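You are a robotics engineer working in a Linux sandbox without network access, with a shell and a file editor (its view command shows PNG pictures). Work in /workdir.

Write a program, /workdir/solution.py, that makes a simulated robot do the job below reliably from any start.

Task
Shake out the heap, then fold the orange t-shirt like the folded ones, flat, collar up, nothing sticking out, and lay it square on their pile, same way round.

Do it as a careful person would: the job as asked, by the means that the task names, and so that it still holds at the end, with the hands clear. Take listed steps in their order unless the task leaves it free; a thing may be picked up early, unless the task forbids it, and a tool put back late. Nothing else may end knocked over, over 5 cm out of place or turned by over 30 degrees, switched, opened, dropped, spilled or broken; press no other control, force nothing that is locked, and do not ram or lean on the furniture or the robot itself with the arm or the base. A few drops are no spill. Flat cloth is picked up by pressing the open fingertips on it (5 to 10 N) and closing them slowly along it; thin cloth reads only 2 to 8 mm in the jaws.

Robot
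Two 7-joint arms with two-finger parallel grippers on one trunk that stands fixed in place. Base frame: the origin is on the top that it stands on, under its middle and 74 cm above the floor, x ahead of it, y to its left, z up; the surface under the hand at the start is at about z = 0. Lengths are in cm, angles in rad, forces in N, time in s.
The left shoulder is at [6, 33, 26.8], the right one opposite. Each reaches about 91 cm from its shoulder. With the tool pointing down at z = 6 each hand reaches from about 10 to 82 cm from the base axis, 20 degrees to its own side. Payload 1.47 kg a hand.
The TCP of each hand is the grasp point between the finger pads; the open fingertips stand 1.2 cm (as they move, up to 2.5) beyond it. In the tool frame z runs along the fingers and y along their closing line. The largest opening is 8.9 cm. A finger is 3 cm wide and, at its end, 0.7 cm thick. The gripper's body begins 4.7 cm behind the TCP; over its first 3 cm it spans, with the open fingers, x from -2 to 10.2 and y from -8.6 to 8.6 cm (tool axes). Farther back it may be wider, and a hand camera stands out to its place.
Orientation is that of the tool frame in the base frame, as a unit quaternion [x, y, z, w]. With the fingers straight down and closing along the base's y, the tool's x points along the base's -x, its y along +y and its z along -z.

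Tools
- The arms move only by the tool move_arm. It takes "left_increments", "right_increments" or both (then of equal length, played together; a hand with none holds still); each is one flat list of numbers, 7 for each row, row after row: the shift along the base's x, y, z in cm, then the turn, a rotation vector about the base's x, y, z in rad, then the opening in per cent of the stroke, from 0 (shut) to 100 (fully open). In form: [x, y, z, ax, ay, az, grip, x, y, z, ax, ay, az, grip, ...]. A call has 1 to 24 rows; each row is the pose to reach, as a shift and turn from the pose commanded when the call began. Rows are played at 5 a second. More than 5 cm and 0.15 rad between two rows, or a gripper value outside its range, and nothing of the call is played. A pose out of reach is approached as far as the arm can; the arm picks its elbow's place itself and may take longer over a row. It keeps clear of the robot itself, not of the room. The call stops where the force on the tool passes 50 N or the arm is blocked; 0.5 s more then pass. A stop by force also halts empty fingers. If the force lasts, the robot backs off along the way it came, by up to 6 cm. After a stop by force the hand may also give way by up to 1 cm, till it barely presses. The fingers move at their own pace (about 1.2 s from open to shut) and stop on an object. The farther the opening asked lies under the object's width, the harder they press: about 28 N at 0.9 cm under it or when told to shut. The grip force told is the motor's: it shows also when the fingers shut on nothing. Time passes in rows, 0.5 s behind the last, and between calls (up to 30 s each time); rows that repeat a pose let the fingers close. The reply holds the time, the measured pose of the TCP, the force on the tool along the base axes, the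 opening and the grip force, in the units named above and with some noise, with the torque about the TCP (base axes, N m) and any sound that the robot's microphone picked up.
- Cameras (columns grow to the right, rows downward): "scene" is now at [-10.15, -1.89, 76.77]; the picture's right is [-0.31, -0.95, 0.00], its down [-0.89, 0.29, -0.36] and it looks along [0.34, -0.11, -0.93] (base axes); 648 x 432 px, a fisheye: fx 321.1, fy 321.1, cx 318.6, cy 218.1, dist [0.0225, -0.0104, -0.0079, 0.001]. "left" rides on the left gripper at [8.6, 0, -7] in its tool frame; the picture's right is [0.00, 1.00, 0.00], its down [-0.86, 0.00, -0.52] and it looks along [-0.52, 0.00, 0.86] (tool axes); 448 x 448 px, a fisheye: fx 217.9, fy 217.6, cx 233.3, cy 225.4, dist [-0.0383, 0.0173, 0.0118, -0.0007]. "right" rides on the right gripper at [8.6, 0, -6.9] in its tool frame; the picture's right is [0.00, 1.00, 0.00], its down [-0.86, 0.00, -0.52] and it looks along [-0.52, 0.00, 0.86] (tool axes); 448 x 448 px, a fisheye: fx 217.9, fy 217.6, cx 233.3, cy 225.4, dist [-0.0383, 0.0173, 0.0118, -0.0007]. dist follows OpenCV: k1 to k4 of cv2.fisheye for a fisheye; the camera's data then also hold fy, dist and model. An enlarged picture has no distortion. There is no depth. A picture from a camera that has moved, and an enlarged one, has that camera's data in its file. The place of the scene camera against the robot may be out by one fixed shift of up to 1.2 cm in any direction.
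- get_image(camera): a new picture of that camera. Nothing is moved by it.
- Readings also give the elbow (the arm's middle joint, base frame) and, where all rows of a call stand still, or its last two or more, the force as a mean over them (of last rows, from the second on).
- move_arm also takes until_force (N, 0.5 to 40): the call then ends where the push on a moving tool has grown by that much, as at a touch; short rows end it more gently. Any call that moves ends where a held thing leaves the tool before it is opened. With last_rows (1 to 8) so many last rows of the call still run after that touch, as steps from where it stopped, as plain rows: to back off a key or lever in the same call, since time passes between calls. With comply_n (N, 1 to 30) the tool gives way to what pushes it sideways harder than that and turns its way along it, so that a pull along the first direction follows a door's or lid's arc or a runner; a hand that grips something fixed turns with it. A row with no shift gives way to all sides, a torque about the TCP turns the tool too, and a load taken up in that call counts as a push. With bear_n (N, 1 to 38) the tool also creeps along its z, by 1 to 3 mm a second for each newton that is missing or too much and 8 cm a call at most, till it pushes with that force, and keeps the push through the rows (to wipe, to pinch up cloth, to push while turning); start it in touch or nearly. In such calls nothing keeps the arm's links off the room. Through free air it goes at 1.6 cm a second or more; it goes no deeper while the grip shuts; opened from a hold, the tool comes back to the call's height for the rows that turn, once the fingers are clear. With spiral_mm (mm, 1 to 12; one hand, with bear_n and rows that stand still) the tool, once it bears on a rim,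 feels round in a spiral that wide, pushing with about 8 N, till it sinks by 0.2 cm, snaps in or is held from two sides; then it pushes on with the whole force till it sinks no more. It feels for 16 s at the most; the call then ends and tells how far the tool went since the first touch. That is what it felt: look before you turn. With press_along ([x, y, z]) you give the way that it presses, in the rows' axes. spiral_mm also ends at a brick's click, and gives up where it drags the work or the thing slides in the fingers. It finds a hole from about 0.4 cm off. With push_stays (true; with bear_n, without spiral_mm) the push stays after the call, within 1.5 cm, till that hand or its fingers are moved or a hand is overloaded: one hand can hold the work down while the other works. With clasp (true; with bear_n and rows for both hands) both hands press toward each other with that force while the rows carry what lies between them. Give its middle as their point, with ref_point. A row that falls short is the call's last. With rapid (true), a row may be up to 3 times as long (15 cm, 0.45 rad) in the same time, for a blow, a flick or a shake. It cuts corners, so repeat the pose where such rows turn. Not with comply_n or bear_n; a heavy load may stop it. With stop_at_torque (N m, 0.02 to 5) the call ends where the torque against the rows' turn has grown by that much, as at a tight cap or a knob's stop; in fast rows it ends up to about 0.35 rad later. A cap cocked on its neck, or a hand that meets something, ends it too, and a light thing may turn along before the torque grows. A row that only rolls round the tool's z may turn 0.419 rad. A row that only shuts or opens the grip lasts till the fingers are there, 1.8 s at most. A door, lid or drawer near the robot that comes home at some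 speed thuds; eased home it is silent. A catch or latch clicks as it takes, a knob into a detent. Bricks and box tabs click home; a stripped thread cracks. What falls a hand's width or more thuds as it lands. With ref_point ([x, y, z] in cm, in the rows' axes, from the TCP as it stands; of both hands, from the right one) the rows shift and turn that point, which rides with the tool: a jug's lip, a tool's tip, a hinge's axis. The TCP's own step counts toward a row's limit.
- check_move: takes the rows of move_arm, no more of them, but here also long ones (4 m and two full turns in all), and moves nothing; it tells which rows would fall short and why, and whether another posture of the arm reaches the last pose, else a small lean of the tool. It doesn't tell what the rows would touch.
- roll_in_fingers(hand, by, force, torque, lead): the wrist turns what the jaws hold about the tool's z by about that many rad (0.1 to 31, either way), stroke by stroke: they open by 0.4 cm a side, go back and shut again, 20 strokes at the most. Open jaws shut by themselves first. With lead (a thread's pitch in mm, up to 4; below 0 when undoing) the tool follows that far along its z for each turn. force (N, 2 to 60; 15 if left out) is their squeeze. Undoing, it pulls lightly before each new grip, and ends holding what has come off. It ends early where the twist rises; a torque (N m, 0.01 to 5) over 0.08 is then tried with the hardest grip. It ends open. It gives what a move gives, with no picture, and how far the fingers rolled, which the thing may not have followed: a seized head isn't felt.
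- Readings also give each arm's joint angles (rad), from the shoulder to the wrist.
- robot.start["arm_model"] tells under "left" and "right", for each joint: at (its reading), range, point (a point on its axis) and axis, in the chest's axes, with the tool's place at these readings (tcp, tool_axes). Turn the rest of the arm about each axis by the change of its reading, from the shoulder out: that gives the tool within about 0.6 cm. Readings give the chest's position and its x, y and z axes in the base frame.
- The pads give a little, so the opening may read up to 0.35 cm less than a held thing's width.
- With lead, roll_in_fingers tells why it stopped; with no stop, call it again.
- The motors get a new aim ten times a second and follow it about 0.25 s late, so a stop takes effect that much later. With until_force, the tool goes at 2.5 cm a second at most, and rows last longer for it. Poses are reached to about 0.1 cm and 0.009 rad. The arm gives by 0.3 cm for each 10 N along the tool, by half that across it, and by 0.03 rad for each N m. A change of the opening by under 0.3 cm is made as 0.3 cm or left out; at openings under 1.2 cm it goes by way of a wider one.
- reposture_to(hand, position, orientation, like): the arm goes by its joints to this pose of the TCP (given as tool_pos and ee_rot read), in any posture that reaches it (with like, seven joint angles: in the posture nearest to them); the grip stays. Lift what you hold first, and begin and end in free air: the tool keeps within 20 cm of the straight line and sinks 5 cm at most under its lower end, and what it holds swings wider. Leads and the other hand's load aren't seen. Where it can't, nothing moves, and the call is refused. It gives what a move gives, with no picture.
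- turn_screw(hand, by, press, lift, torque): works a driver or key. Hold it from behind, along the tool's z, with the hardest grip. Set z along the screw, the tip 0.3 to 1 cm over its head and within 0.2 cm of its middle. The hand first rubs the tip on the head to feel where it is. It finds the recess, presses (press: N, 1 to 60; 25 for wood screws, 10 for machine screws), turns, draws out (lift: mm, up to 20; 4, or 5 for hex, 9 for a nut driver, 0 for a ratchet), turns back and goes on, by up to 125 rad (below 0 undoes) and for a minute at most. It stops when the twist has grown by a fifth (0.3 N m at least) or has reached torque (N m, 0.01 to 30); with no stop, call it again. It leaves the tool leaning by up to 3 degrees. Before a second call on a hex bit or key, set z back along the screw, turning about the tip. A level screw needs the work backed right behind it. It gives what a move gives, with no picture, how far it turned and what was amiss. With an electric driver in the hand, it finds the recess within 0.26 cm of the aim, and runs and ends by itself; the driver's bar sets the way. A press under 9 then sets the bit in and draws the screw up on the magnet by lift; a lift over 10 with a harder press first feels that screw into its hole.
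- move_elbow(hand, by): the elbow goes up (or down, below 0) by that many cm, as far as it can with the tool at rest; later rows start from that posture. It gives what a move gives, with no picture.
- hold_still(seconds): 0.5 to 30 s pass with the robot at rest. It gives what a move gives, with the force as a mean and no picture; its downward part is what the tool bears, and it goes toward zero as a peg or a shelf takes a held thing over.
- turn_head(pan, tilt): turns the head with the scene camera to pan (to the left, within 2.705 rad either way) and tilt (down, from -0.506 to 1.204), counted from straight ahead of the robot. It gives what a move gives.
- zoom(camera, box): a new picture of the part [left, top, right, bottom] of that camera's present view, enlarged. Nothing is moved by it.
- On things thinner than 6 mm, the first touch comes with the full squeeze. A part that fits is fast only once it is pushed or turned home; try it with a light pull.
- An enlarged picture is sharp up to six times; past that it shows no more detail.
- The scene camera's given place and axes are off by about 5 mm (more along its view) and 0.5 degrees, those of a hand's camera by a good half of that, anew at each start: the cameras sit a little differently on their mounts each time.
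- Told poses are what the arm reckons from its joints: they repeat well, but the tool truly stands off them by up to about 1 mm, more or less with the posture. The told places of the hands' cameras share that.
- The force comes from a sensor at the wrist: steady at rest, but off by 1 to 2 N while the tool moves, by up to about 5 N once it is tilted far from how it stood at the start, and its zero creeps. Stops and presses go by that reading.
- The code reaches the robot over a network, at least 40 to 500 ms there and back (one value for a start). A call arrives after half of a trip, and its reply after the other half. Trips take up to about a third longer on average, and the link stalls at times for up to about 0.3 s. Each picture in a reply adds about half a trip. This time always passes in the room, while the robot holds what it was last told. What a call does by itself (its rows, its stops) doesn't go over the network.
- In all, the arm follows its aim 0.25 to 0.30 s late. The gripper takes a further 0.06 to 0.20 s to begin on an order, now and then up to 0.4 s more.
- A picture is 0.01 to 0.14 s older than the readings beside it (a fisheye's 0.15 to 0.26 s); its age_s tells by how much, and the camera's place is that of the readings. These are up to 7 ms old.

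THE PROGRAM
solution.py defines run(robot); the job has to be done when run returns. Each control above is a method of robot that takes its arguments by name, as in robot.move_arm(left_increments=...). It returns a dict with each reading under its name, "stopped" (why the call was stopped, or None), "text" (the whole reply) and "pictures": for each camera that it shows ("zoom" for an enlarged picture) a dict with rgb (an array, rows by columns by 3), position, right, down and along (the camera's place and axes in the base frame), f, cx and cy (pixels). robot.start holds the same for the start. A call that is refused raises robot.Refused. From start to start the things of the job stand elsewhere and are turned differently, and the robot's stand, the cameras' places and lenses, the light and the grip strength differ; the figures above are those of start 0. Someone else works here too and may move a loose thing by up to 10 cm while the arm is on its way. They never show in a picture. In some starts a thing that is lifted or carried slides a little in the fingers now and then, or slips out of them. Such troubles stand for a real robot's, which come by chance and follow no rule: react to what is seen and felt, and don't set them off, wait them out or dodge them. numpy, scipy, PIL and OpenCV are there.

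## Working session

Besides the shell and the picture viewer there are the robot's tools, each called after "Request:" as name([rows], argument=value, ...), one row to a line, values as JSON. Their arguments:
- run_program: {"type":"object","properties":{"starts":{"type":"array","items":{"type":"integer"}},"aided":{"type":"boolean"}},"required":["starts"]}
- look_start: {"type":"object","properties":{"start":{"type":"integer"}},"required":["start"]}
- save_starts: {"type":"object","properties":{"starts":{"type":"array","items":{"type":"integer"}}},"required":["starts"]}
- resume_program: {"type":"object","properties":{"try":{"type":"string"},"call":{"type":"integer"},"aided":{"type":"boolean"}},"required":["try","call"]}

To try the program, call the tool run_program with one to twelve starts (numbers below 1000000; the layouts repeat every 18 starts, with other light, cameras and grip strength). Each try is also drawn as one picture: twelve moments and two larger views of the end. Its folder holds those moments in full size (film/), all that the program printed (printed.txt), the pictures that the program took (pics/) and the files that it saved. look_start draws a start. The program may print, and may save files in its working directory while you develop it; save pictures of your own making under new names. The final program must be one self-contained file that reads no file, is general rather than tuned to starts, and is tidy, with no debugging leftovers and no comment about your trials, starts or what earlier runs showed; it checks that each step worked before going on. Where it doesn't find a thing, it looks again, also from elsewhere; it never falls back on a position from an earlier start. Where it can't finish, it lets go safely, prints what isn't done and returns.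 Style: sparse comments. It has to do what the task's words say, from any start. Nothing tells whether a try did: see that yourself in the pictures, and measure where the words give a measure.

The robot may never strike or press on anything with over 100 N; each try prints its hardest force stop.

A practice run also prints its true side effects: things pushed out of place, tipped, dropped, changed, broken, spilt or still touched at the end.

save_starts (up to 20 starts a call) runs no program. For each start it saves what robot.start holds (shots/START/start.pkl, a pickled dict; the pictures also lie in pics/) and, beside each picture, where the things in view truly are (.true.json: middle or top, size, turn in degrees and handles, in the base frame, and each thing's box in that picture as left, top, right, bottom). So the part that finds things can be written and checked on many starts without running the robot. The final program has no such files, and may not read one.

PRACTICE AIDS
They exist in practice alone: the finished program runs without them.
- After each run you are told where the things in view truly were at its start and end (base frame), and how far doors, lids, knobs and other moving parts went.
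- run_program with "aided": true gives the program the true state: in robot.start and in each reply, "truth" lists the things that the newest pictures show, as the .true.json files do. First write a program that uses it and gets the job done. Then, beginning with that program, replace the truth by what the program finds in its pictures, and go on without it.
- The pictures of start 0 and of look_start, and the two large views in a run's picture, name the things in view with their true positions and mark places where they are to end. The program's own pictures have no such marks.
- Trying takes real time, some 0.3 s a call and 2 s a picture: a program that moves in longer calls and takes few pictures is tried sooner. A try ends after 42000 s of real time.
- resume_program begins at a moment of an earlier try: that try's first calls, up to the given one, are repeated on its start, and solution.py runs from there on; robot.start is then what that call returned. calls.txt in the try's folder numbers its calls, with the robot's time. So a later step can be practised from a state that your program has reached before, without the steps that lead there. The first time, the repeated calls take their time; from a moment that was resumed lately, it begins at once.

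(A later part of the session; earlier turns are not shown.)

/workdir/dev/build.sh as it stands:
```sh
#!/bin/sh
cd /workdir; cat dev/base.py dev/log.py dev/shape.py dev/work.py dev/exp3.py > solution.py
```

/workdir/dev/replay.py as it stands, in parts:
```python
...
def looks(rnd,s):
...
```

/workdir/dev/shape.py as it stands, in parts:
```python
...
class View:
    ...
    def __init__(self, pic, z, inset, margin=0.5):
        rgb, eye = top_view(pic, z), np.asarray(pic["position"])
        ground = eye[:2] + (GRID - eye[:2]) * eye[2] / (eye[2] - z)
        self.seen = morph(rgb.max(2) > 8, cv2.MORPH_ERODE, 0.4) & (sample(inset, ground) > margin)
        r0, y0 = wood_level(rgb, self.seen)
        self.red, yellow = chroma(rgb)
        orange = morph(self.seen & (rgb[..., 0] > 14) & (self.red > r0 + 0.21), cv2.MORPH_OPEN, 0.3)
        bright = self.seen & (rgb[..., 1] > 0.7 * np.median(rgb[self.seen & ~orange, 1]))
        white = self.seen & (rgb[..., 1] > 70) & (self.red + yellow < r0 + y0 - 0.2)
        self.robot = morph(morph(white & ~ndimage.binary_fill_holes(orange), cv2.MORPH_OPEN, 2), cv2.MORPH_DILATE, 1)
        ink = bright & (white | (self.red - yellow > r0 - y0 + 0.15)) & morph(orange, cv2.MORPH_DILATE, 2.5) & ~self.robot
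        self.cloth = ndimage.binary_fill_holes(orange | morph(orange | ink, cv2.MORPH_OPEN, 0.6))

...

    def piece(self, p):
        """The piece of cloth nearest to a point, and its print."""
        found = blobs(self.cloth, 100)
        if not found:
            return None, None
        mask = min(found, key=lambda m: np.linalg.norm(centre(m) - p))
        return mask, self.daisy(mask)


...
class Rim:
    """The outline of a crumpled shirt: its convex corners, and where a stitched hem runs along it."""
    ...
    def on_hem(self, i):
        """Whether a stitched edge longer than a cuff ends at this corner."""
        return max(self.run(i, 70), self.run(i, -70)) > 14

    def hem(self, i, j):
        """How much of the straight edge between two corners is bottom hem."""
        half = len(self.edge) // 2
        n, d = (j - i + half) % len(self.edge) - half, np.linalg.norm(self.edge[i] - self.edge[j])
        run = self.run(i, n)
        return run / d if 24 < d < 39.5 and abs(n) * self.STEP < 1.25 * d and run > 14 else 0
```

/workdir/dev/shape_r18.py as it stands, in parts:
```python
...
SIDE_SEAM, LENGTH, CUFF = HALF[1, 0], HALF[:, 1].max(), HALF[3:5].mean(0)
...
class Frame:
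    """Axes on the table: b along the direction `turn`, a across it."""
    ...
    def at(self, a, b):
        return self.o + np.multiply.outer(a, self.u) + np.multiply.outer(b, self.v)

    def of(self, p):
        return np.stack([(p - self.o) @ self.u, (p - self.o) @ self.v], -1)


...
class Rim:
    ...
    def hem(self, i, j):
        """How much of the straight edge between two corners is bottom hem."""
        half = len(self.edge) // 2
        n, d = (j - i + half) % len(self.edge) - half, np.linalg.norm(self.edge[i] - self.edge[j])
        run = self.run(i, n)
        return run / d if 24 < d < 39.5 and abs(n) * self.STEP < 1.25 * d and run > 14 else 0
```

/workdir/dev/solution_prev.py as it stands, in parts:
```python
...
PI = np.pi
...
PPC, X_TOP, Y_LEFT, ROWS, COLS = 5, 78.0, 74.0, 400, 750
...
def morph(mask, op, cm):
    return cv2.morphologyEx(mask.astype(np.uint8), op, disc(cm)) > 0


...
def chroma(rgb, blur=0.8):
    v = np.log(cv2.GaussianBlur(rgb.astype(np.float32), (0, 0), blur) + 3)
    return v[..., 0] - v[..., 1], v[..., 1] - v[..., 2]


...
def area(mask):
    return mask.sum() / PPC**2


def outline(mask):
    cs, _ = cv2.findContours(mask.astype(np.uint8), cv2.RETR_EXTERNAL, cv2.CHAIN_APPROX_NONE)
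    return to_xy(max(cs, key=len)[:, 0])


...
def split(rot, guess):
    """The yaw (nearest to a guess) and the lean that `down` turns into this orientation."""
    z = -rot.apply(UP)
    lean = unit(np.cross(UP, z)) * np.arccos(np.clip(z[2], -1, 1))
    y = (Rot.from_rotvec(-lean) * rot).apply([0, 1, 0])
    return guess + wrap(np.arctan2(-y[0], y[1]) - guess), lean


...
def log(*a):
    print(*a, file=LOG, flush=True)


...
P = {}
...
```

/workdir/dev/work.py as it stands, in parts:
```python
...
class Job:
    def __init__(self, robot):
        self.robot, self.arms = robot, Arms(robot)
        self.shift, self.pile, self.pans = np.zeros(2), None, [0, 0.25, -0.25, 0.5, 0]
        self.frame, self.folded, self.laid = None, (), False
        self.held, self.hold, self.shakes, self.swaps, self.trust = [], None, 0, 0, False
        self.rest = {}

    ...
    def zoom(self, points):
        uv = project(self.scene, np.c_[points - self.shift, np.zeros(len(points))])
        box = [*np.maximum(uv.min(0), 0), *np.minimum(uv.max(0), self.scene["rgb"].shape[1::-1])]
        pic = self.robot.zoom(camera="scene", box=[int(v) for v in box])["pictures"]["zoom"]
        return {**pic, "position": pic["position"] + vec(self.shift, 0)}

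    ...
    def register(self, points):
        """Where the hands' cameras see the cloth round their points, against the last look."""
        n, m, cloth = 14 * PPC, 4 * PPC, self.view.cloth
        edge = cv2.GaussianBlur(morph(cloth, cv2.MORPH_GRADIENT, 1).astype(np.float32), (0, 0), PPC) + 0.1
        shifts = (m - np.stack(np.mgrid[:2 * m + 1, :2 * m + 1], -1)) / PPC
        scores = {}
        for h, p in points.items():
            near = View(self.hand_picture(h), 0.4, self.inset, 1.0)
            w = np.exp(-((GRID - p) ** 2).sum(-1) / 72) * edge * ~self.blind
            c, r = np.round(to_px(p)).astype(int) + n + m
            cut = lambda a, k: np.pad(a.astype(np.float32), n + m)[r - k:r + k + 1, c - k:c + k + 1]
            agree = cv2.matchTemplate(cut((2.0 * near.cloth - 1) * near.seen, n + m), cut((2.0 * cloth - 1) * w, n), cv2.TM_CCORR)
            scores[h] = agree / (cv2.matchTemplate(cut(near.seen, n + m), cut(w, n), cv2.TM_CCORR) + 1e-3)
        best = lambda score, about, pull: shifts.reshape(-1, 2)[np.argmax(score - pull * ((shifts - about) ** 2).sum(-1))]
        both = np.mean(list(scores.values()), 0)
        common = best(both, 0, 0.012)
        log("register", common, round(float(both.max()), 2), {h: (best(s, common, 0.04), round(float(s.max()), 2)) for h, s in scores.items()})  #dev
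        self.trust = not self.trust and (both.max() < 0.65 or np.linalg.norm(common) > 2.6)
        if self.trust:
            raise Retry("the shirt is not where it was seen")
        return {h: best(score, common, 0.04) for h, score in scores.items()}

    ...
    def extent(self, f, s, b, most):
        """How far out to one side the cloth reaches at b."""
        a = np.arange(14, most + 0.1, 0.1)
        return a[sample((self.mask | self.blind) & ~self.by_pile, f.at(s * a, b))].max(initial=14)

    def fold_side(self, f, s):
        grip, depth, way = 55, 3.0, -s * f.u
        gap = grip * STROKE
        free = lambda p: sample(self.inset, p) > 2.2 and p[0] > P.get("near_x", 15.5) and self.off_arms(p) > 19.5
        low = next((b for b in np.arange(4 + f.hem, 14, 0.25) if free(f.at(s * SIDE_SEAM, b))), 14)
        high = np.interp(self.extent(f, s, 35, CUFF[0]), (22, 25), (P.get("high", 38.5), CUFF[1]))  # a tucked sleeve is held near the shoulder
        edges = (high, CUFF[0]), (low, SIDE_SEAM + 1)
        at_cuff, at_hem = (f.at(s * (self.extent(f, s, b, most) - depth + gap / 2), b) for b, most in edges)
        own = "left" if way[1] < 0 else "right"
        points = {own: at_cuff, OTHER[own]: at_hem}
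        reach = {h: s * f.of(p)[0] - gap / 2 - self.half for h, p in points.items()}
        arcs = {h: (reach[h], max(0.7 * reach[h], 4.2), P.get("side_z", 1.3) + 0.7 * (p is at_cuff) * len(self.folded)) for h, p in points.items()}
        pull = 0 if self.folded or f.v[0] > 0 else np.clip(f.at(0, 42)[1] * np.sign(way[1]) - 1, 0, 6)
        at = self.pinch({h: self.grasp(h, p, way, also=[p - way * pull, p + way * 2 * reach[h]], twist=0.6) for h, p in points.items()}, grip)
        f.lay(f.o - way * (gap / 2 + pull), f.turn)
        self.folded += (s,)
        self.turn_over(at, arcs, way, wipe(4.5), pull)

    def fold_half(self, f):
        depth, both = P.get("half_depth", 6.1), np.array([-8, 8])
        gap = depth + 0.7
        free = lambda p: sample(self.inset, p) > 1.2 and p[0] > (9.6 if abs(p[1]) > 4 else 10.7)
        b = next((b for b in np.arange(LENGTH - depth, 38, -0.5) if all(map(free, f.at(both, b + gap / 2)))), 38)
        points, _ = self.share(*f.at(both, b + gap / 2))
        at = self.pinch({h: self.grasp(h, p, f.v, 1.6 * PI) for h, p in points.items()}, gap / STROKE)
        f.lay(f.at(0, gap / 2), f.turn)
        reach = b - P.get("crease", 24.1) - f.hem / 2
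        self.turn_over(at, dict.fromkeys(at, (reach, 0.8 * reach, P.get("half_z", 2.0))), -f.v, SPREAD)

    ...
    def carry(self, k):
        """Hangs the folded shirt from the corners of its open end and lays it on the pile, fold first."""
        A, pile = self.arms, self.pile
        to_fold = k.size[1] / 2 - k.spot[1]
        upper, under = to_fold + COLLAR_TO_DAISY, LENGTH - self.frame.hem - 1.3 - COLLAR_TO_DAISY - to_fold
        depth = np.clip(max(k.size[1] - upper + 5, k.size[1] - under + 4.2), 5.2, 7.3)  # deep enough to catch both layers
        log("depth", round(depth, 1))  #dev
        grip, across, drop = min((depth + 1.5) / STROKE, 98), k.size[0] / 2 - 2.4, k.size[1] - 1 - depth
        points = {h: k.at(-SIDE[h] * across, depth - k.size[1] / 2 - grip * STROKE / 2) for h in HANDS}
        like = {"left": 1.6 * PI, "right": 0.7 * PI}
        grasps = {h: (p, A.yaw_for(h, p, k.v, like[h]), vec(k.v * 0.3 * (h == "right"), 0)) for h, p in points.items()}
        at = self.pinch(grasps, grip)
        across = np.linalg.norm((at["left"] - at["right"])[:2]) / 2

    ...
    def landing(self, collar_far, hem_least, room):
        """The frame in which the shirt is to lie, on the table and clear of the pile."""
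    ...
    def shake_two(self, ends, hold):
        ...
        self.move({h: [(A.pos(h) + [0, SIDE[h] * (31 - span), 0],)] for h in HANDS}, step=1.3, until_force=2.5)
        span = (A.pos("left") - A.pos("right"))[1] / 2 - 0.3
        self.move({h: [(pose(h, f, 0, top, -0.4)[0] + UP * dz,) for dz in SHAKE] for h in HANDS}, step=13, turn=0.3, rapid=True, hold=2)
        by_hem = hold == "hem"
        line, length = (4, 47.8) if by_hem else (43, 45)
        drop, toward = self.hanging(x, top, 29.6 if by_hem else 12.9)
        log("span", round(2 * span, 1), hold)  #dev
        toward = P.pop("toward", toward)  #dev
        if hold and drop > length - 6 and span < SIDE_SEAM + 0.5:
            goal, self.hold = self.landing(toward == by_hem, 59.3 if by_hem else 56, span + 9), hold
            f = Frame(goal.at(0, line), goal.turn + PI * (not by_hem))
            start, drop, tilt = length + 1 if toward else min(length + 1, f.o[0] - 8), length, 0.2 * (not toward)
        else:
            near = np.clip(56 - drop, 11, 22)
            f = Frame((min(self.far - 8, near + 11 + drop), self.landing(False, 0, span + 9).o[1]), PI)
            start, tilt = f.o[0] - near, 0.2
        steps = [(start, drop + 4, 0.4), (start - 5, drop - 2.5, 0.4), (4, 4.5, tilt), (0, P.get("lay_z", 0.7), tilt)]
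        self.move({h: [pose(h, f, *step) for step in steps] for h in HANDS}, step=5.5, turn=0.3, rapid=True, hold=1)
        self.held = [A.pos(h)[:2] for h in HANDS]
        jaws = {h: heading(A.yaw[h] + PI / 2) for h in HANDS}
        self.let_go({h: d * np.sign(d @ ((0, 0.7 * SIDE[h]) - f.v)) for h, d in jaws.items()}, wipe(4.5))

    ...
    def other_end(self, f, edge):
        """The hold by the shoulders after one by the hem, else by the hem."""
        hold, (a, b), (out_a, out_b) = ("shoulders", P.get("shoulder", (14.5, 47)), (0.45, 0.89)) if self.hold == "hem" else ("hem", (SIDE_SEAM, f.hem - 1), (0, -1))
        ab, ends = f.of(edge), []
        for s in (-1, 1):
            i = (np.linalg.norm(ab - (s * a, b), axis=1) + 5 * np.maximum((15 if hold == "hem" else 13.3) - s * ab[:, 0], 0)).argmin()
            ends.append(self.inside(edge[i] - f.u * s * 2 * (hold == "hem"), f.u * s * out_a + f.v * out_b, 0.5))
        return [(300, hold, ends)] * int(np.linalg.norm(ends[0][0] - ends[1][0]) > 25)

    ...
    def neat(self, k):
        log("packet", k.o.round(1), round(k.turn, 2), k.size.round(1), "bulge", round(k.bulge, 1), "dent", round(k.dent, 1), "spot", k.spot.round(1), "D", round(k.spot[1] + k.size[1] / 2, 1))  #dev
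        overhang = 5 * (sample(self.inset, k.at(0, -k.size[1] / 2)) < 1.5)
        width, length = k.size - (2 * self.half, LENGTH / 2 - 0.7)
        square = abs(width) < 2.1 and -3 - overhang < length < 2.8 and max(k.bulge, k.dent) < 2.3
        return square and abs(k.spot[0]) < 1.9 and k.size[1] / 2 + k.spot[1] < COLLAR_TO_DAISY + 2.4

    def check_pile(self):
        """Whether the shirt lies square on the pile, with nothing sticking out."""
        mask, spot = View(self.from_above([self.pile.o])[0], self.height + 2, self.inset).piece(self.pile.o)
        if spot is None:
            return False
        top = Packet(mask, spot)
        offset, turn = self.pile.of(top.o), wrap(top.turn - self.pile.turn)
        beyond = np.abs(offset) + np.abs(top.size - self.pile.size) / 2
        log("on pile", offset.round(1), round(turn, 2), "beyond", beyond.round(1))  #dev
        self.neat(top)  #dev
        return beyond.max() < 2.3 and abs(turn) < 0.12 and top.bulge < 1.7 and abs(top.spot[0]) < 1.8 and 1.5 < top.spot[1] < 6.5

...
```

View /workdir/pics/m.png

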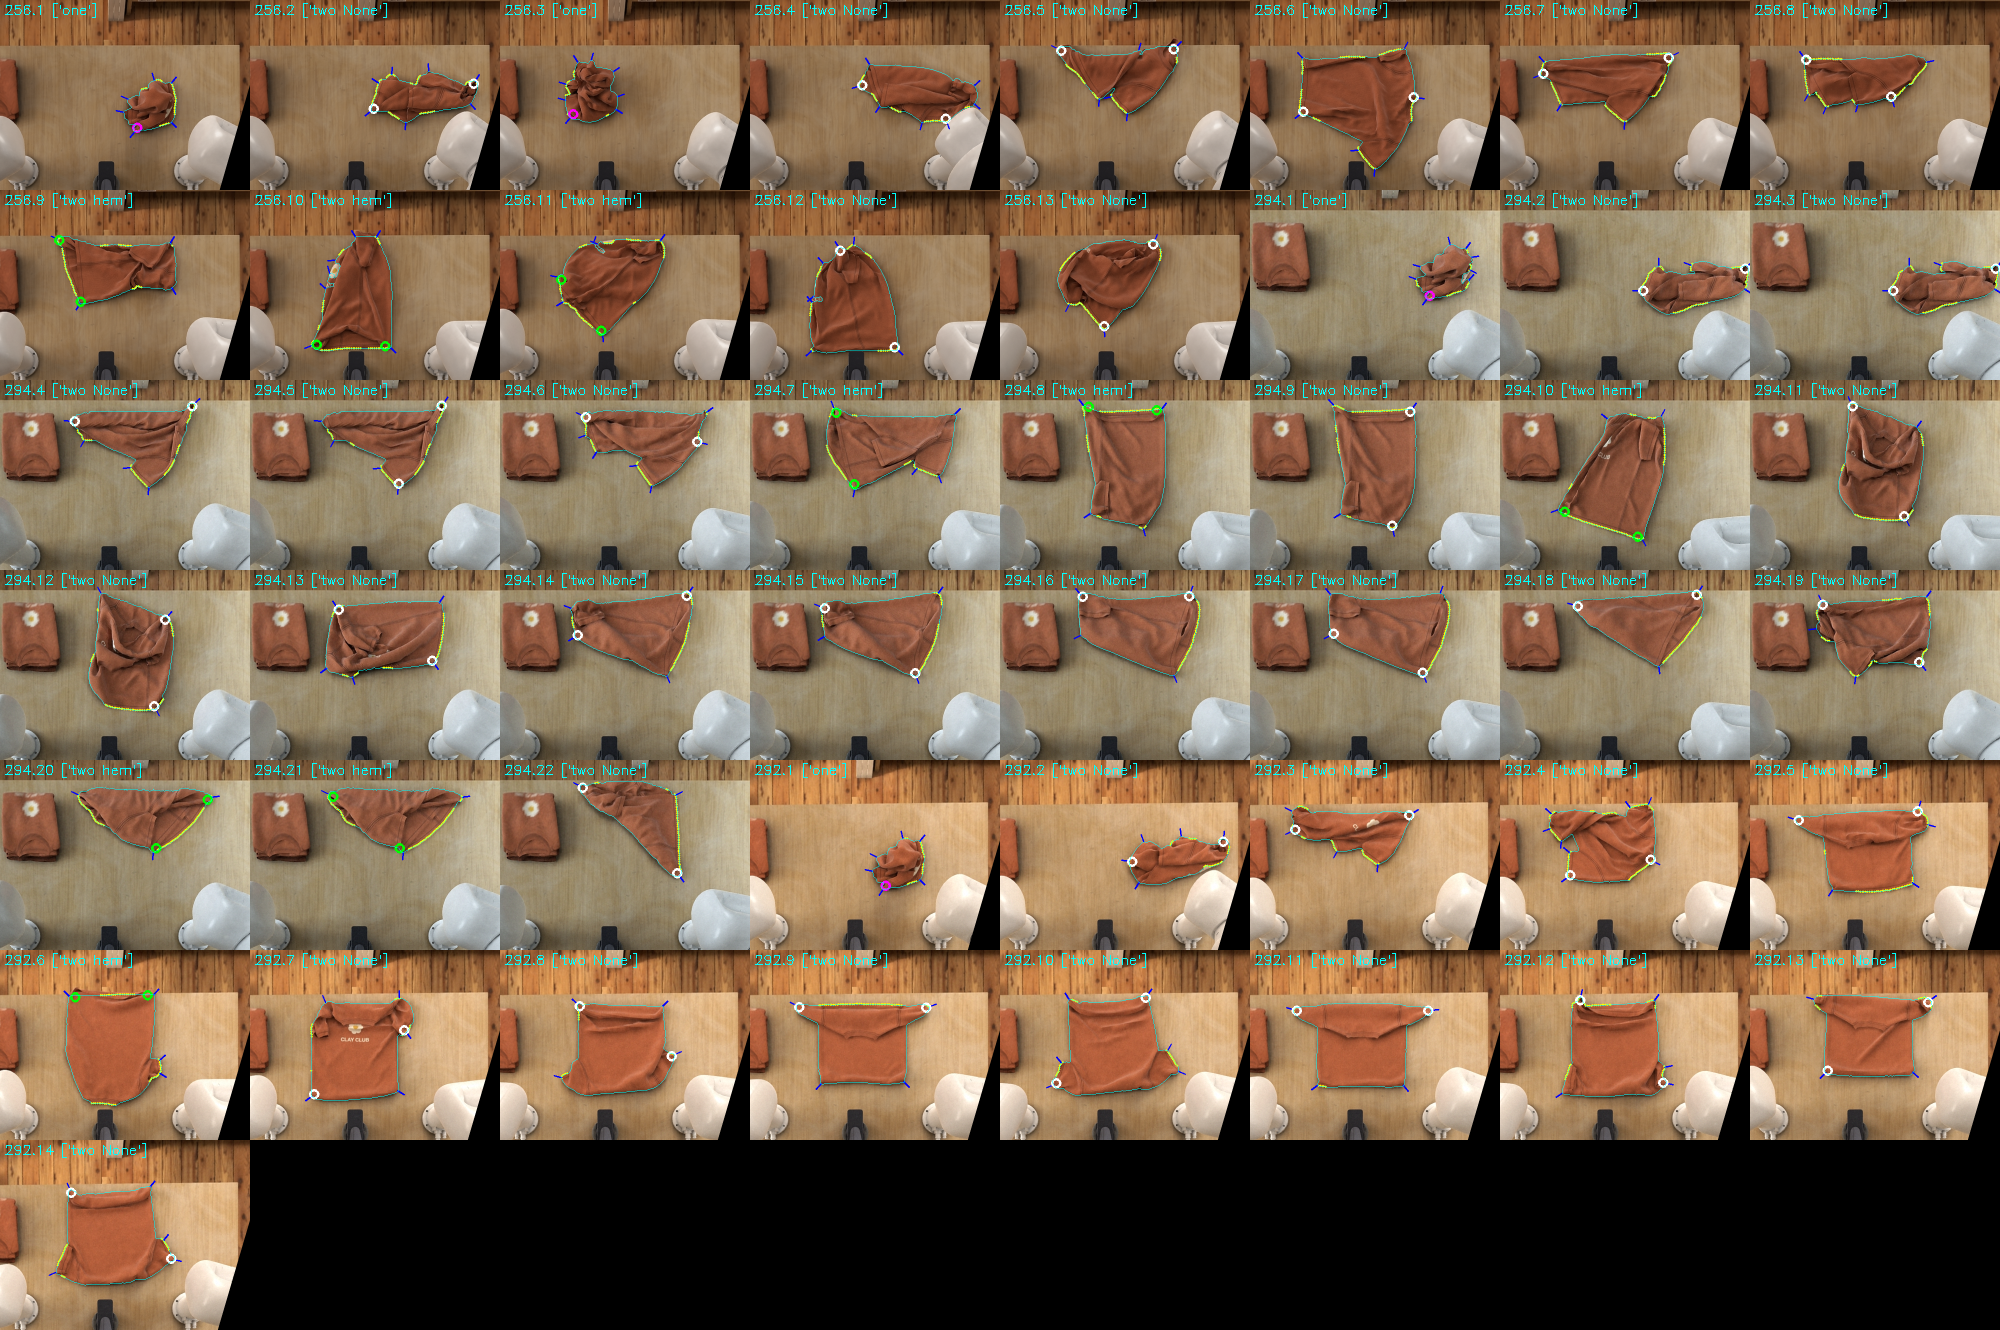

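```bash
cd /workdir; python3 - <<'EOF'
import re
p='dev/work.py'; s=open(p).read()
def rep(a,b):
    global s
    assert s.count(a)==1,(s.count(a),a)
    s=s.replace(a,b)
rep('''        self.held, self.hold, self.shakes, self.swaps, self.trust = [], None, 0, 0, False
''','''        self.held, self.hold, self.trust = [], None, False
        self.shaken, self.opened, self.tangled, self.swaps = False, 0, 0, 0
''')
# 7
rep('''        self.trust = not self.trust and (both.max() < 0.65 or np.linalg.norm(common) > 2.6)
''','''        self.trust = not self.trust and (np.mean([score.max() for score in scores.values()]) < 0.55 or np.linalg.norm(common) > 3.2)
''')
# 2
rep('''        high = np.interp(self.extent(f, s, 35, CUFF[0]), (22, 25), (P.get("high", 38.5), CUFF[1]))  # a tucked sleeve is held near the shoulder
''','''        sleeve = self.extent(f, s, 35, CUFF[0])
        high = np.interp(sleeve, (22, 25), (P.get("high", 38.5), CUFF[1]))  # a tucked sleeve is held near the shoulder
''')
rep('''        reach = {h: s * f.of(p)[0] - gap / 2 - self.half for h, p in points.items()}
        arcs = {h: (reach[h], max(0.7 * reach[h], 4.2), P.get("side_z", 1.3) + 0.7 * (p is at_cuff) * len(self.folded)) for h, p in points.items()}
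        pull = 0 if self.folded or f.v[0] > 0 else np.clip(f.at(0, 42)[1] * np.sign(way[1]) - 1, 0, 6)
''','''        pull = 0 if self.folded or f.v[0] > 0 else np.clip(f.at(0, 42)[1] * np.sign(way[1]) - 1, 0, 6)
        reach = {h: s * f.of(p)[0] - gap / 2 - self.half for h, p in points.items()}
        reach[own] += min(pull, 1.5) * np.interp(sleeve, (23.5, 25.5), (1, 0))  # the pull draws a tucked sleeve out
        arcs = {h: (reach[h], max(0.7 * reach[h], 4.2), P.get("side_z", 1.3) + 0.7 * (p is at_cuff) * len(self.folded)) for h, p in points.items()}
''')
# 1
rep('''reach = b - P.get("crease", 24.1) - f.hem / 2''','''reach = b - P.get("crease", 23.1) - f.hem * P.get("hem_share", 0.25)''')
rep('''k.size[1] - under + 4.2), 5.2, 7.3)''','''k.size[1] - under + 4.2), 5.2, P.get("deep", 8.5))''')
rep('''-3 - overhang < length < 2.8''','''-3 - overhang < length < 3.6''')
rep('''and 1.5 < top.spot[1] < 6.5''','''and 0.5 < top.spot[1] < 6.5''')
# 3
rep('''        if hold and drop > length - 6 and span < SIDE_SEAM + 0.5:
''','''        if hold and drop > 30 and span < SIDE_SEAM + 0.5:
''')
rep('''            start, drop, tilt = length + 1 if toward else min(length + 1, f.o[0] - 8), length, 0.2 * (not toward)
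        else:
            near = np.clip(56 - drop, 11, 22)
            f = Frame((min(self.far - 8, near + 11 + drop), self.landing(False, 0, span + 9).o[1]), PI)
            start, tilt = f.o[0] - near, 0.2
        steps = [(start, drop + 4, 0.4), (start - 5, drop - 2.5, 0.4), (4, 4.5, tilt), (0, P.get("lay_z", 0.7), tilt)]
''','''            start, drop, clear, tilt = length + 1 if toward else min(length + 1, f.o[0] - 8), length, length + 4, 0.2 * (not toward)
        else:
            near = 11 if span < 19.5 else np.clip(56 - drop, 11, 20)
            f = Frame((min(self.far - 5, near + 11 + drop, 57), self.landing(False, 0, span + 9).o[1]), PI)
            start, clear, tilt = f.o[0] - near, min(drop + 8, top), 0.2
        steps = [(start, clear, 0.4), (start - 5, drop - 2.5, 0.4), (4, 4.5, tilt), (0, P.get("lay_z", 0.7), tilt)]
''')
# 4
rep('''        """The hold by the shoulders after one by the hem, else by the hem."""
        hold, (a, b), (out_a, out_b) = ("shoulders", P.get("shoulder", (14.5, 47)), (0.45, 0.89)) if self.hold == "hem" else ("hem", (SIDE_SEAM, f.hem - 1), (0, -1))
''','''        """The hold by the shoulders after one at the hem's end, else by the hem."""
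        at_hem = len(self.held) == 2 and f.of(np.array(self.held))[:, 1].max() < LENGTH / 2
        hold, (a, b), (out_a, out_b) = ("shoulders", P.get("shoulder", (14.5, 47)), (0.45, 0.89)) if at_hem else ("hem", (SIDE_SEAM, f.hem - 1), (0, -1))
''')
open(p,'w').write(s)
EOF
grep -n "shakes" dev/work.py dev/exp3.py dev/t*.py; grep -h "^hanging\|^span" runs/018_start292/log.txt | paste - - ; grep -A12 "^span" runs/018_start292/log.txt | grep "move:" | cut -c1-200 | head -30
```

```text
dev/work.py:327:        """Hangs the shirt from one hand, shakes it and draws it out along the table."""
dev/work.py:353:        """Stretches the shirt between two points, shakes it and lays it out; by the hem or the shoulders, face down."""
dev/work.py:436:        self.shakes += 1
dev/work.py:443:        guess = self.frame.hem if folded else 2 * (self.shakes > 0)
dev/work.py:459:        ease = 1 if folded or not self.shakes else np.clip((self.shakes - 4) / 5, 0, 1)
dev/work.py:504:                self.frame, self.folded, self.held, self.hold, self.shakes = f, folded, [], None, min(self.shakes, 1)
dev/t12.py:12:        J.shakes=1; J.folded=(); LINES.clear(); J.frame=None
dev/t9.py:9:        J.shakes=0; LINES.clear(); f=J.match(())
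hanging 53.8 pale 0.0	hanging 27.6 pale 0.112
span 45.1 None	hanging 27.6 pale 0.0
span 39.5 None	hanging 30.4 pale 0.0
span 48.2 None	hanging 45.3 pale 0.0
span 30.8 hem	hanging 38.3 pale 0.08
span 28.4 shoulders	hanging 37.8 pale 0.0
span 31.9 None	hanging 32.2 pale 0.0
span 49.7 None	hanging 39.2 pale 0.0
span 31.2 None	hanging 33.5 pale 0.0
span 51.6 None	hanging 39.2 pale 0.0
span 32.0 None	hanging 31.6 pale 0.0
span 42.5 None	hanging 38.3 pale 0.0
span 32.4 None	
#34 move:move_arm t=72.3 (+4.7, real 194/2516) | l [49.6, 19.3, 3.5] F[-2, -1, 8] o0.53 g24 j3=0.4 | r [49.6, -25.5, 3.2] F[-1, 1, 2] o0.23 g23 j3=0.3  
#48 move:move_arm t=105.8 (+4.7, real 174/3732) | l [49.6, 16.6, 3.3] F[-2, -2, 5] o0.43 g24 j3=0.4 | r [49.6, -22.8, 3.2] F[0, 1, 1] o0.36 g4 j3=-0.0  
#62 move:move_arm t=145.3 (+5.7, real 232/4964) | l [49.6, 21.0, 3.2] F[0, -1, 1] o0.23 g24 j3=0.3 | r [49.6, -27.2, 3.3] F[0, 2, 0] o0.4 g8 j3=-0.2  
#76 move:move_arm t=181.6 (+5.9, real 205/5889) | l [55.8, 12.4, 3.2] F[0, -1, 0] o0.43 g24 j3=0.2 | r [55.8, -18.4, 3.2] F[0, 1, 0] o0.33 g5 j3=-0.2  
#90 move:move_arm t=211.7 (+5.0, real 192/6814) | l [49.6, 11.2, 3.2] F[0, -1, 2] o0.36 g24 j3=0.1 | r [49.5, -17.2, 3.2] F[-1, 1, 2] o0.26 g24 j3=-0.4  
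#104 move:move_arm t=246.0 (+4.9, real 137/7682) | l [49.6, 13.0, 3.3] F[0, -2, 3] o0.49 g6 j3=-0.2 | r [49.6, -19.0, 3.2] F[-2, 2, 2] o0.36 g24 j3=0.2  
#118 move:move_arm t=278.5 (+4.9, real 131/8362) | l [49.6, 21.8, 3.2] F[0, -2, 2] o0.26 g24 j3=-0.0 | r [49.6, -27.9, 3.2] F[0, 2, 0] o0.26 g24 j3=0.0  
#132 move:move_arm t=310.1 (+5.1, real 128/8980) | l [49.6, 12.6, 3.4] F[-1, -1, 3] o0.4 g24 j3=-0.3 | r [49.6, -18.6, 3.2] F[-1, 2, 2] o0.4 g24 j3=0.3  
#146 move:move_arm t=347.2 (+4.9, real 105/9697) | l [49.6, 22.8, 3.2] F[0, -2, 1] o0.26 g24 j3=0.1 | r [49.5, -28.8, 3.2] F[-1, 2, 1] o0.36 g24 j3=0.3  
#160 move:move_arm t=377.8 (+5.1, real 107/10216) | l [49.6, 13.0, 3.3] F[0, -2, 3] o0.36 g24 j3=-0.3 | r [49.6, -19.0, 3.2] F[-1, 2, 2] o0.4 g24 j3=0.3  
#174 move:move_arm t=411.5 (+4.9, real 118/10833) | l [49.6, 18.3, 3.4] F[-1, -2, 5] o0.53 g18 j3=-0.6 | r [49.6, -24.2, 3.4] F[-2, 2, 8] o0.53 g14 j3=0.3  
#189 move:move_arm t=445.6 (+4.8, real 100/11407) | l [49.7, 13.2, 3.2] F[-1, -2, 3] o0.53 g15 j3=0.0 | r [49.6, -19.2, 3.3] F[-1, 1, 3] o0.4 g24 j3=0.3  
```

```bash
cd /workdir; python3 - <<'EOF'
p='dev/shape.py'; s=open(p).read()
a=s.index('    def hem(self, i, j):')
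s=s[:a]+'''    def seam(self, i, j, least, most):
        """How much of a straight edge between two corners, of a length within these bounds, is stitched."""
        half = len(self.edge) // 2
        n, d = (j - i + half) % len(self.edge) - half, np.linalg.norm(self.edge[i] - self.edge[j])
        return self.run(i, n) if least < d < most and abs(n) * self.STEP < 1.25 * d else 0

    def hem(self, i, j):
        """The share of the edge between two corners that is bottom hem."""
        run = self.seam(i, j, 24, 39.5)
        return run / np.linalg.norm(self.edge[i] - self.edge[j]) if run > 14 else 0

    def cuff(self, i, j):
        return self.seam(i, j, 8.5, 13) > 7.5 and not self.on_hem(i) and not self.on_hem(j)
'''
s=s.replace('''        """How much of a straight edge between two corners, of a length within these bounds, is stitched."""''','''        """The stitched stretch of a straight edge between two corners, if its length is within these bounds."""''')
s=s.replace('''    def piece(self, p):''','''    def creases(self, mask):
        """How creased the cloth is round each point."""
        plain = morph(mask & (self.red > np.median(self.red[mask]) - 0.15), cv2.MORPH_ERODE, 0.8)
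        detail = np.abs(cv2.GaussianBlur(self.shade, (0, 0), 1) - cv2.GaussianBlur(self.shade, (0, 0), 3))
        return cv2.GaussianBlur(detail * plain, (0, 0), 2.5 * PPC) * plain

    def piece(self, p):''')
s=s.replace('''        self.red, yellow = chroma(rgb)
        orange''','''        self.shade = np.log(rgb[..., 0].astype(np.float32) + 5)
        self.red, yellow = chroma(rgb)
        orange''')
open(p,'w').write(s)
EOF
sed -i 's/self.shakes += 1/self.shaken = True/; s/2 \* (self.shakes > 0)/2 * self.shaken/' dev/work.py
sh dev/build.sh
cat > dev/t18.py <<'EOF'
"""t18.py ROUNDS: cuff detections against the true cuffs"""
from replay import *
import multiprocessing as mp
from itertools import combinations
def one(a):
    rnd,s=a; out=[]
    for n,J,t in looks(rnd,s):
        if J.mask is None or not t or not 700<S.area(J.mask)<1450: continue
        if J.seq[J.i+1][0]!='pic': continue
        edge=S.outline(J.mask); rim=S.Rim(J.mask,J.zoom(np.array([edge.min(0),edge.max(0)])))
        c=np.array(t['own_corners'])[:,:2]
        r=[]
        for i,j in combinations(rim.corners,2):
            if rim.cuff(i,j):
                m=(rim.edge[i]+rim.edge[j])/2
                r.append((round(np.linalg.norm(c[2:]-m,axis=1).min(),1),round(np.linalg.norm(rim.edge[i]-rim.edge[j]),1),rim.seam(i,j,0,99)))
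        out.append((rnd,s,n,r))
    return out
jobs=[(int(r),int(d.split('start')[-1])) for r in sys.argv[1].split(',') for d in sorted(glob.glob(f'/workdir/runs/{int(r):03d}_*start*')) if int(d.split('start')[-1])%18 in (1,4,6,10)]
res=sum(mp.Pool(6).map(one,jobs),[])
print(len(res),'looks',sum(bool(r[3]) for r in res),'with cuff')
for r in res:
    if r[3]: print(r[:3],[tuple(map(float,v)) for v in r[3]])
EOF
cd dev; python3 t18.py 15,18
```

```text
multiprocessing.pool.RemoteTraceback: 
"""
Traceback (most recent call last):
  File "/workdir/dev/t18.py", line 9, in one
    if J.seq[J.i+1][0]!='pic': continue
       ~~~~~^^^^^^^
IndexError: list index out of range
"""

The above exception was the direct cause of the following exception:

Traceback (most recent call last):
  File "/workdir/dev/t18.py", line 20, in <module>
    res=sum(mp.Pool(6).map(one,jobs),[])
            ~~~~~~~~~~~~~~^^^^^^^^^^
IndexError: list index out of range
```

```bash
cd /workdir/dev; sed -i "s/if J.seq\[J.i+1\]\[0\]!='pic'/if J.i+1>=len(J.seq) or J.seq[J.i+1][0]!='pic'/" t18.py; python3 t18.py 15,18
```

```text
77 looks 25 with cuff
(15, 217, 7) [(14.8, 12.3, 12.75)]
(15, 220, 8) [(5.1, 9.9, 10.5)]
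(15, 222, 4) [(4.3, 9.2, 9.75)]
(15, 222, 13) [(17.8, 11.0, 8.75)]
(15, 222, 15) [(11.6, 11.1, 12.25)]
(15, 222, 16) [(4.5, 9.3, 10.25), (18.8, 10.5, 11.75)]
(15, 226, 4) [(11.6, 11.3, 10.25)]
(15, 226, 13) [(5.2, 9.3, 10.0), (14.2, 11.1, 11.5)]
(15, 235, 4) [(4.2, 9.8, 10.75)]
(15, 238, 4) [(6.1, 10.4, 10.75)]
(15, 240, 11) [(3.2, 8.8, 9.75)]
(15, 244, 3) [(26.2, 10.5, 10.25)]
(18, 253, 5) [(5.3, 9.9, 10.75)]
(18, 256, 4) [(14.1, 9.9, 9.25)]
(18, 256, 5) [(4.6, 9.1, 9.75)]
(18, 258, 4) [(5.3, 9.6, 10.25)]
(18, 274, 4) [(5.6, 9.8, 10.5)]
(18, 276, 4) [(5.5, 9.9, 10.5), (25.5, 11.4, 12.5)]
(18, 289, 3) [(4.5, 9.6, 10.5)]
(18, 292, 4) [(21.4, 11.5, 8.25), (5.6, 9.8, 10.25)]
(18, 292, 10) [(6.4, 9.2, 8.0)]
(18, 294, 4) [(2.6, 10.5, 10.5)]
(18, 294, 5) [(2.6, 10.2, 11.0)]
(18, 294, 6) [(2.6, 9.8, 10.5)]
(18, 294, 7) [(2.5, 9.2, 9.5)]
```

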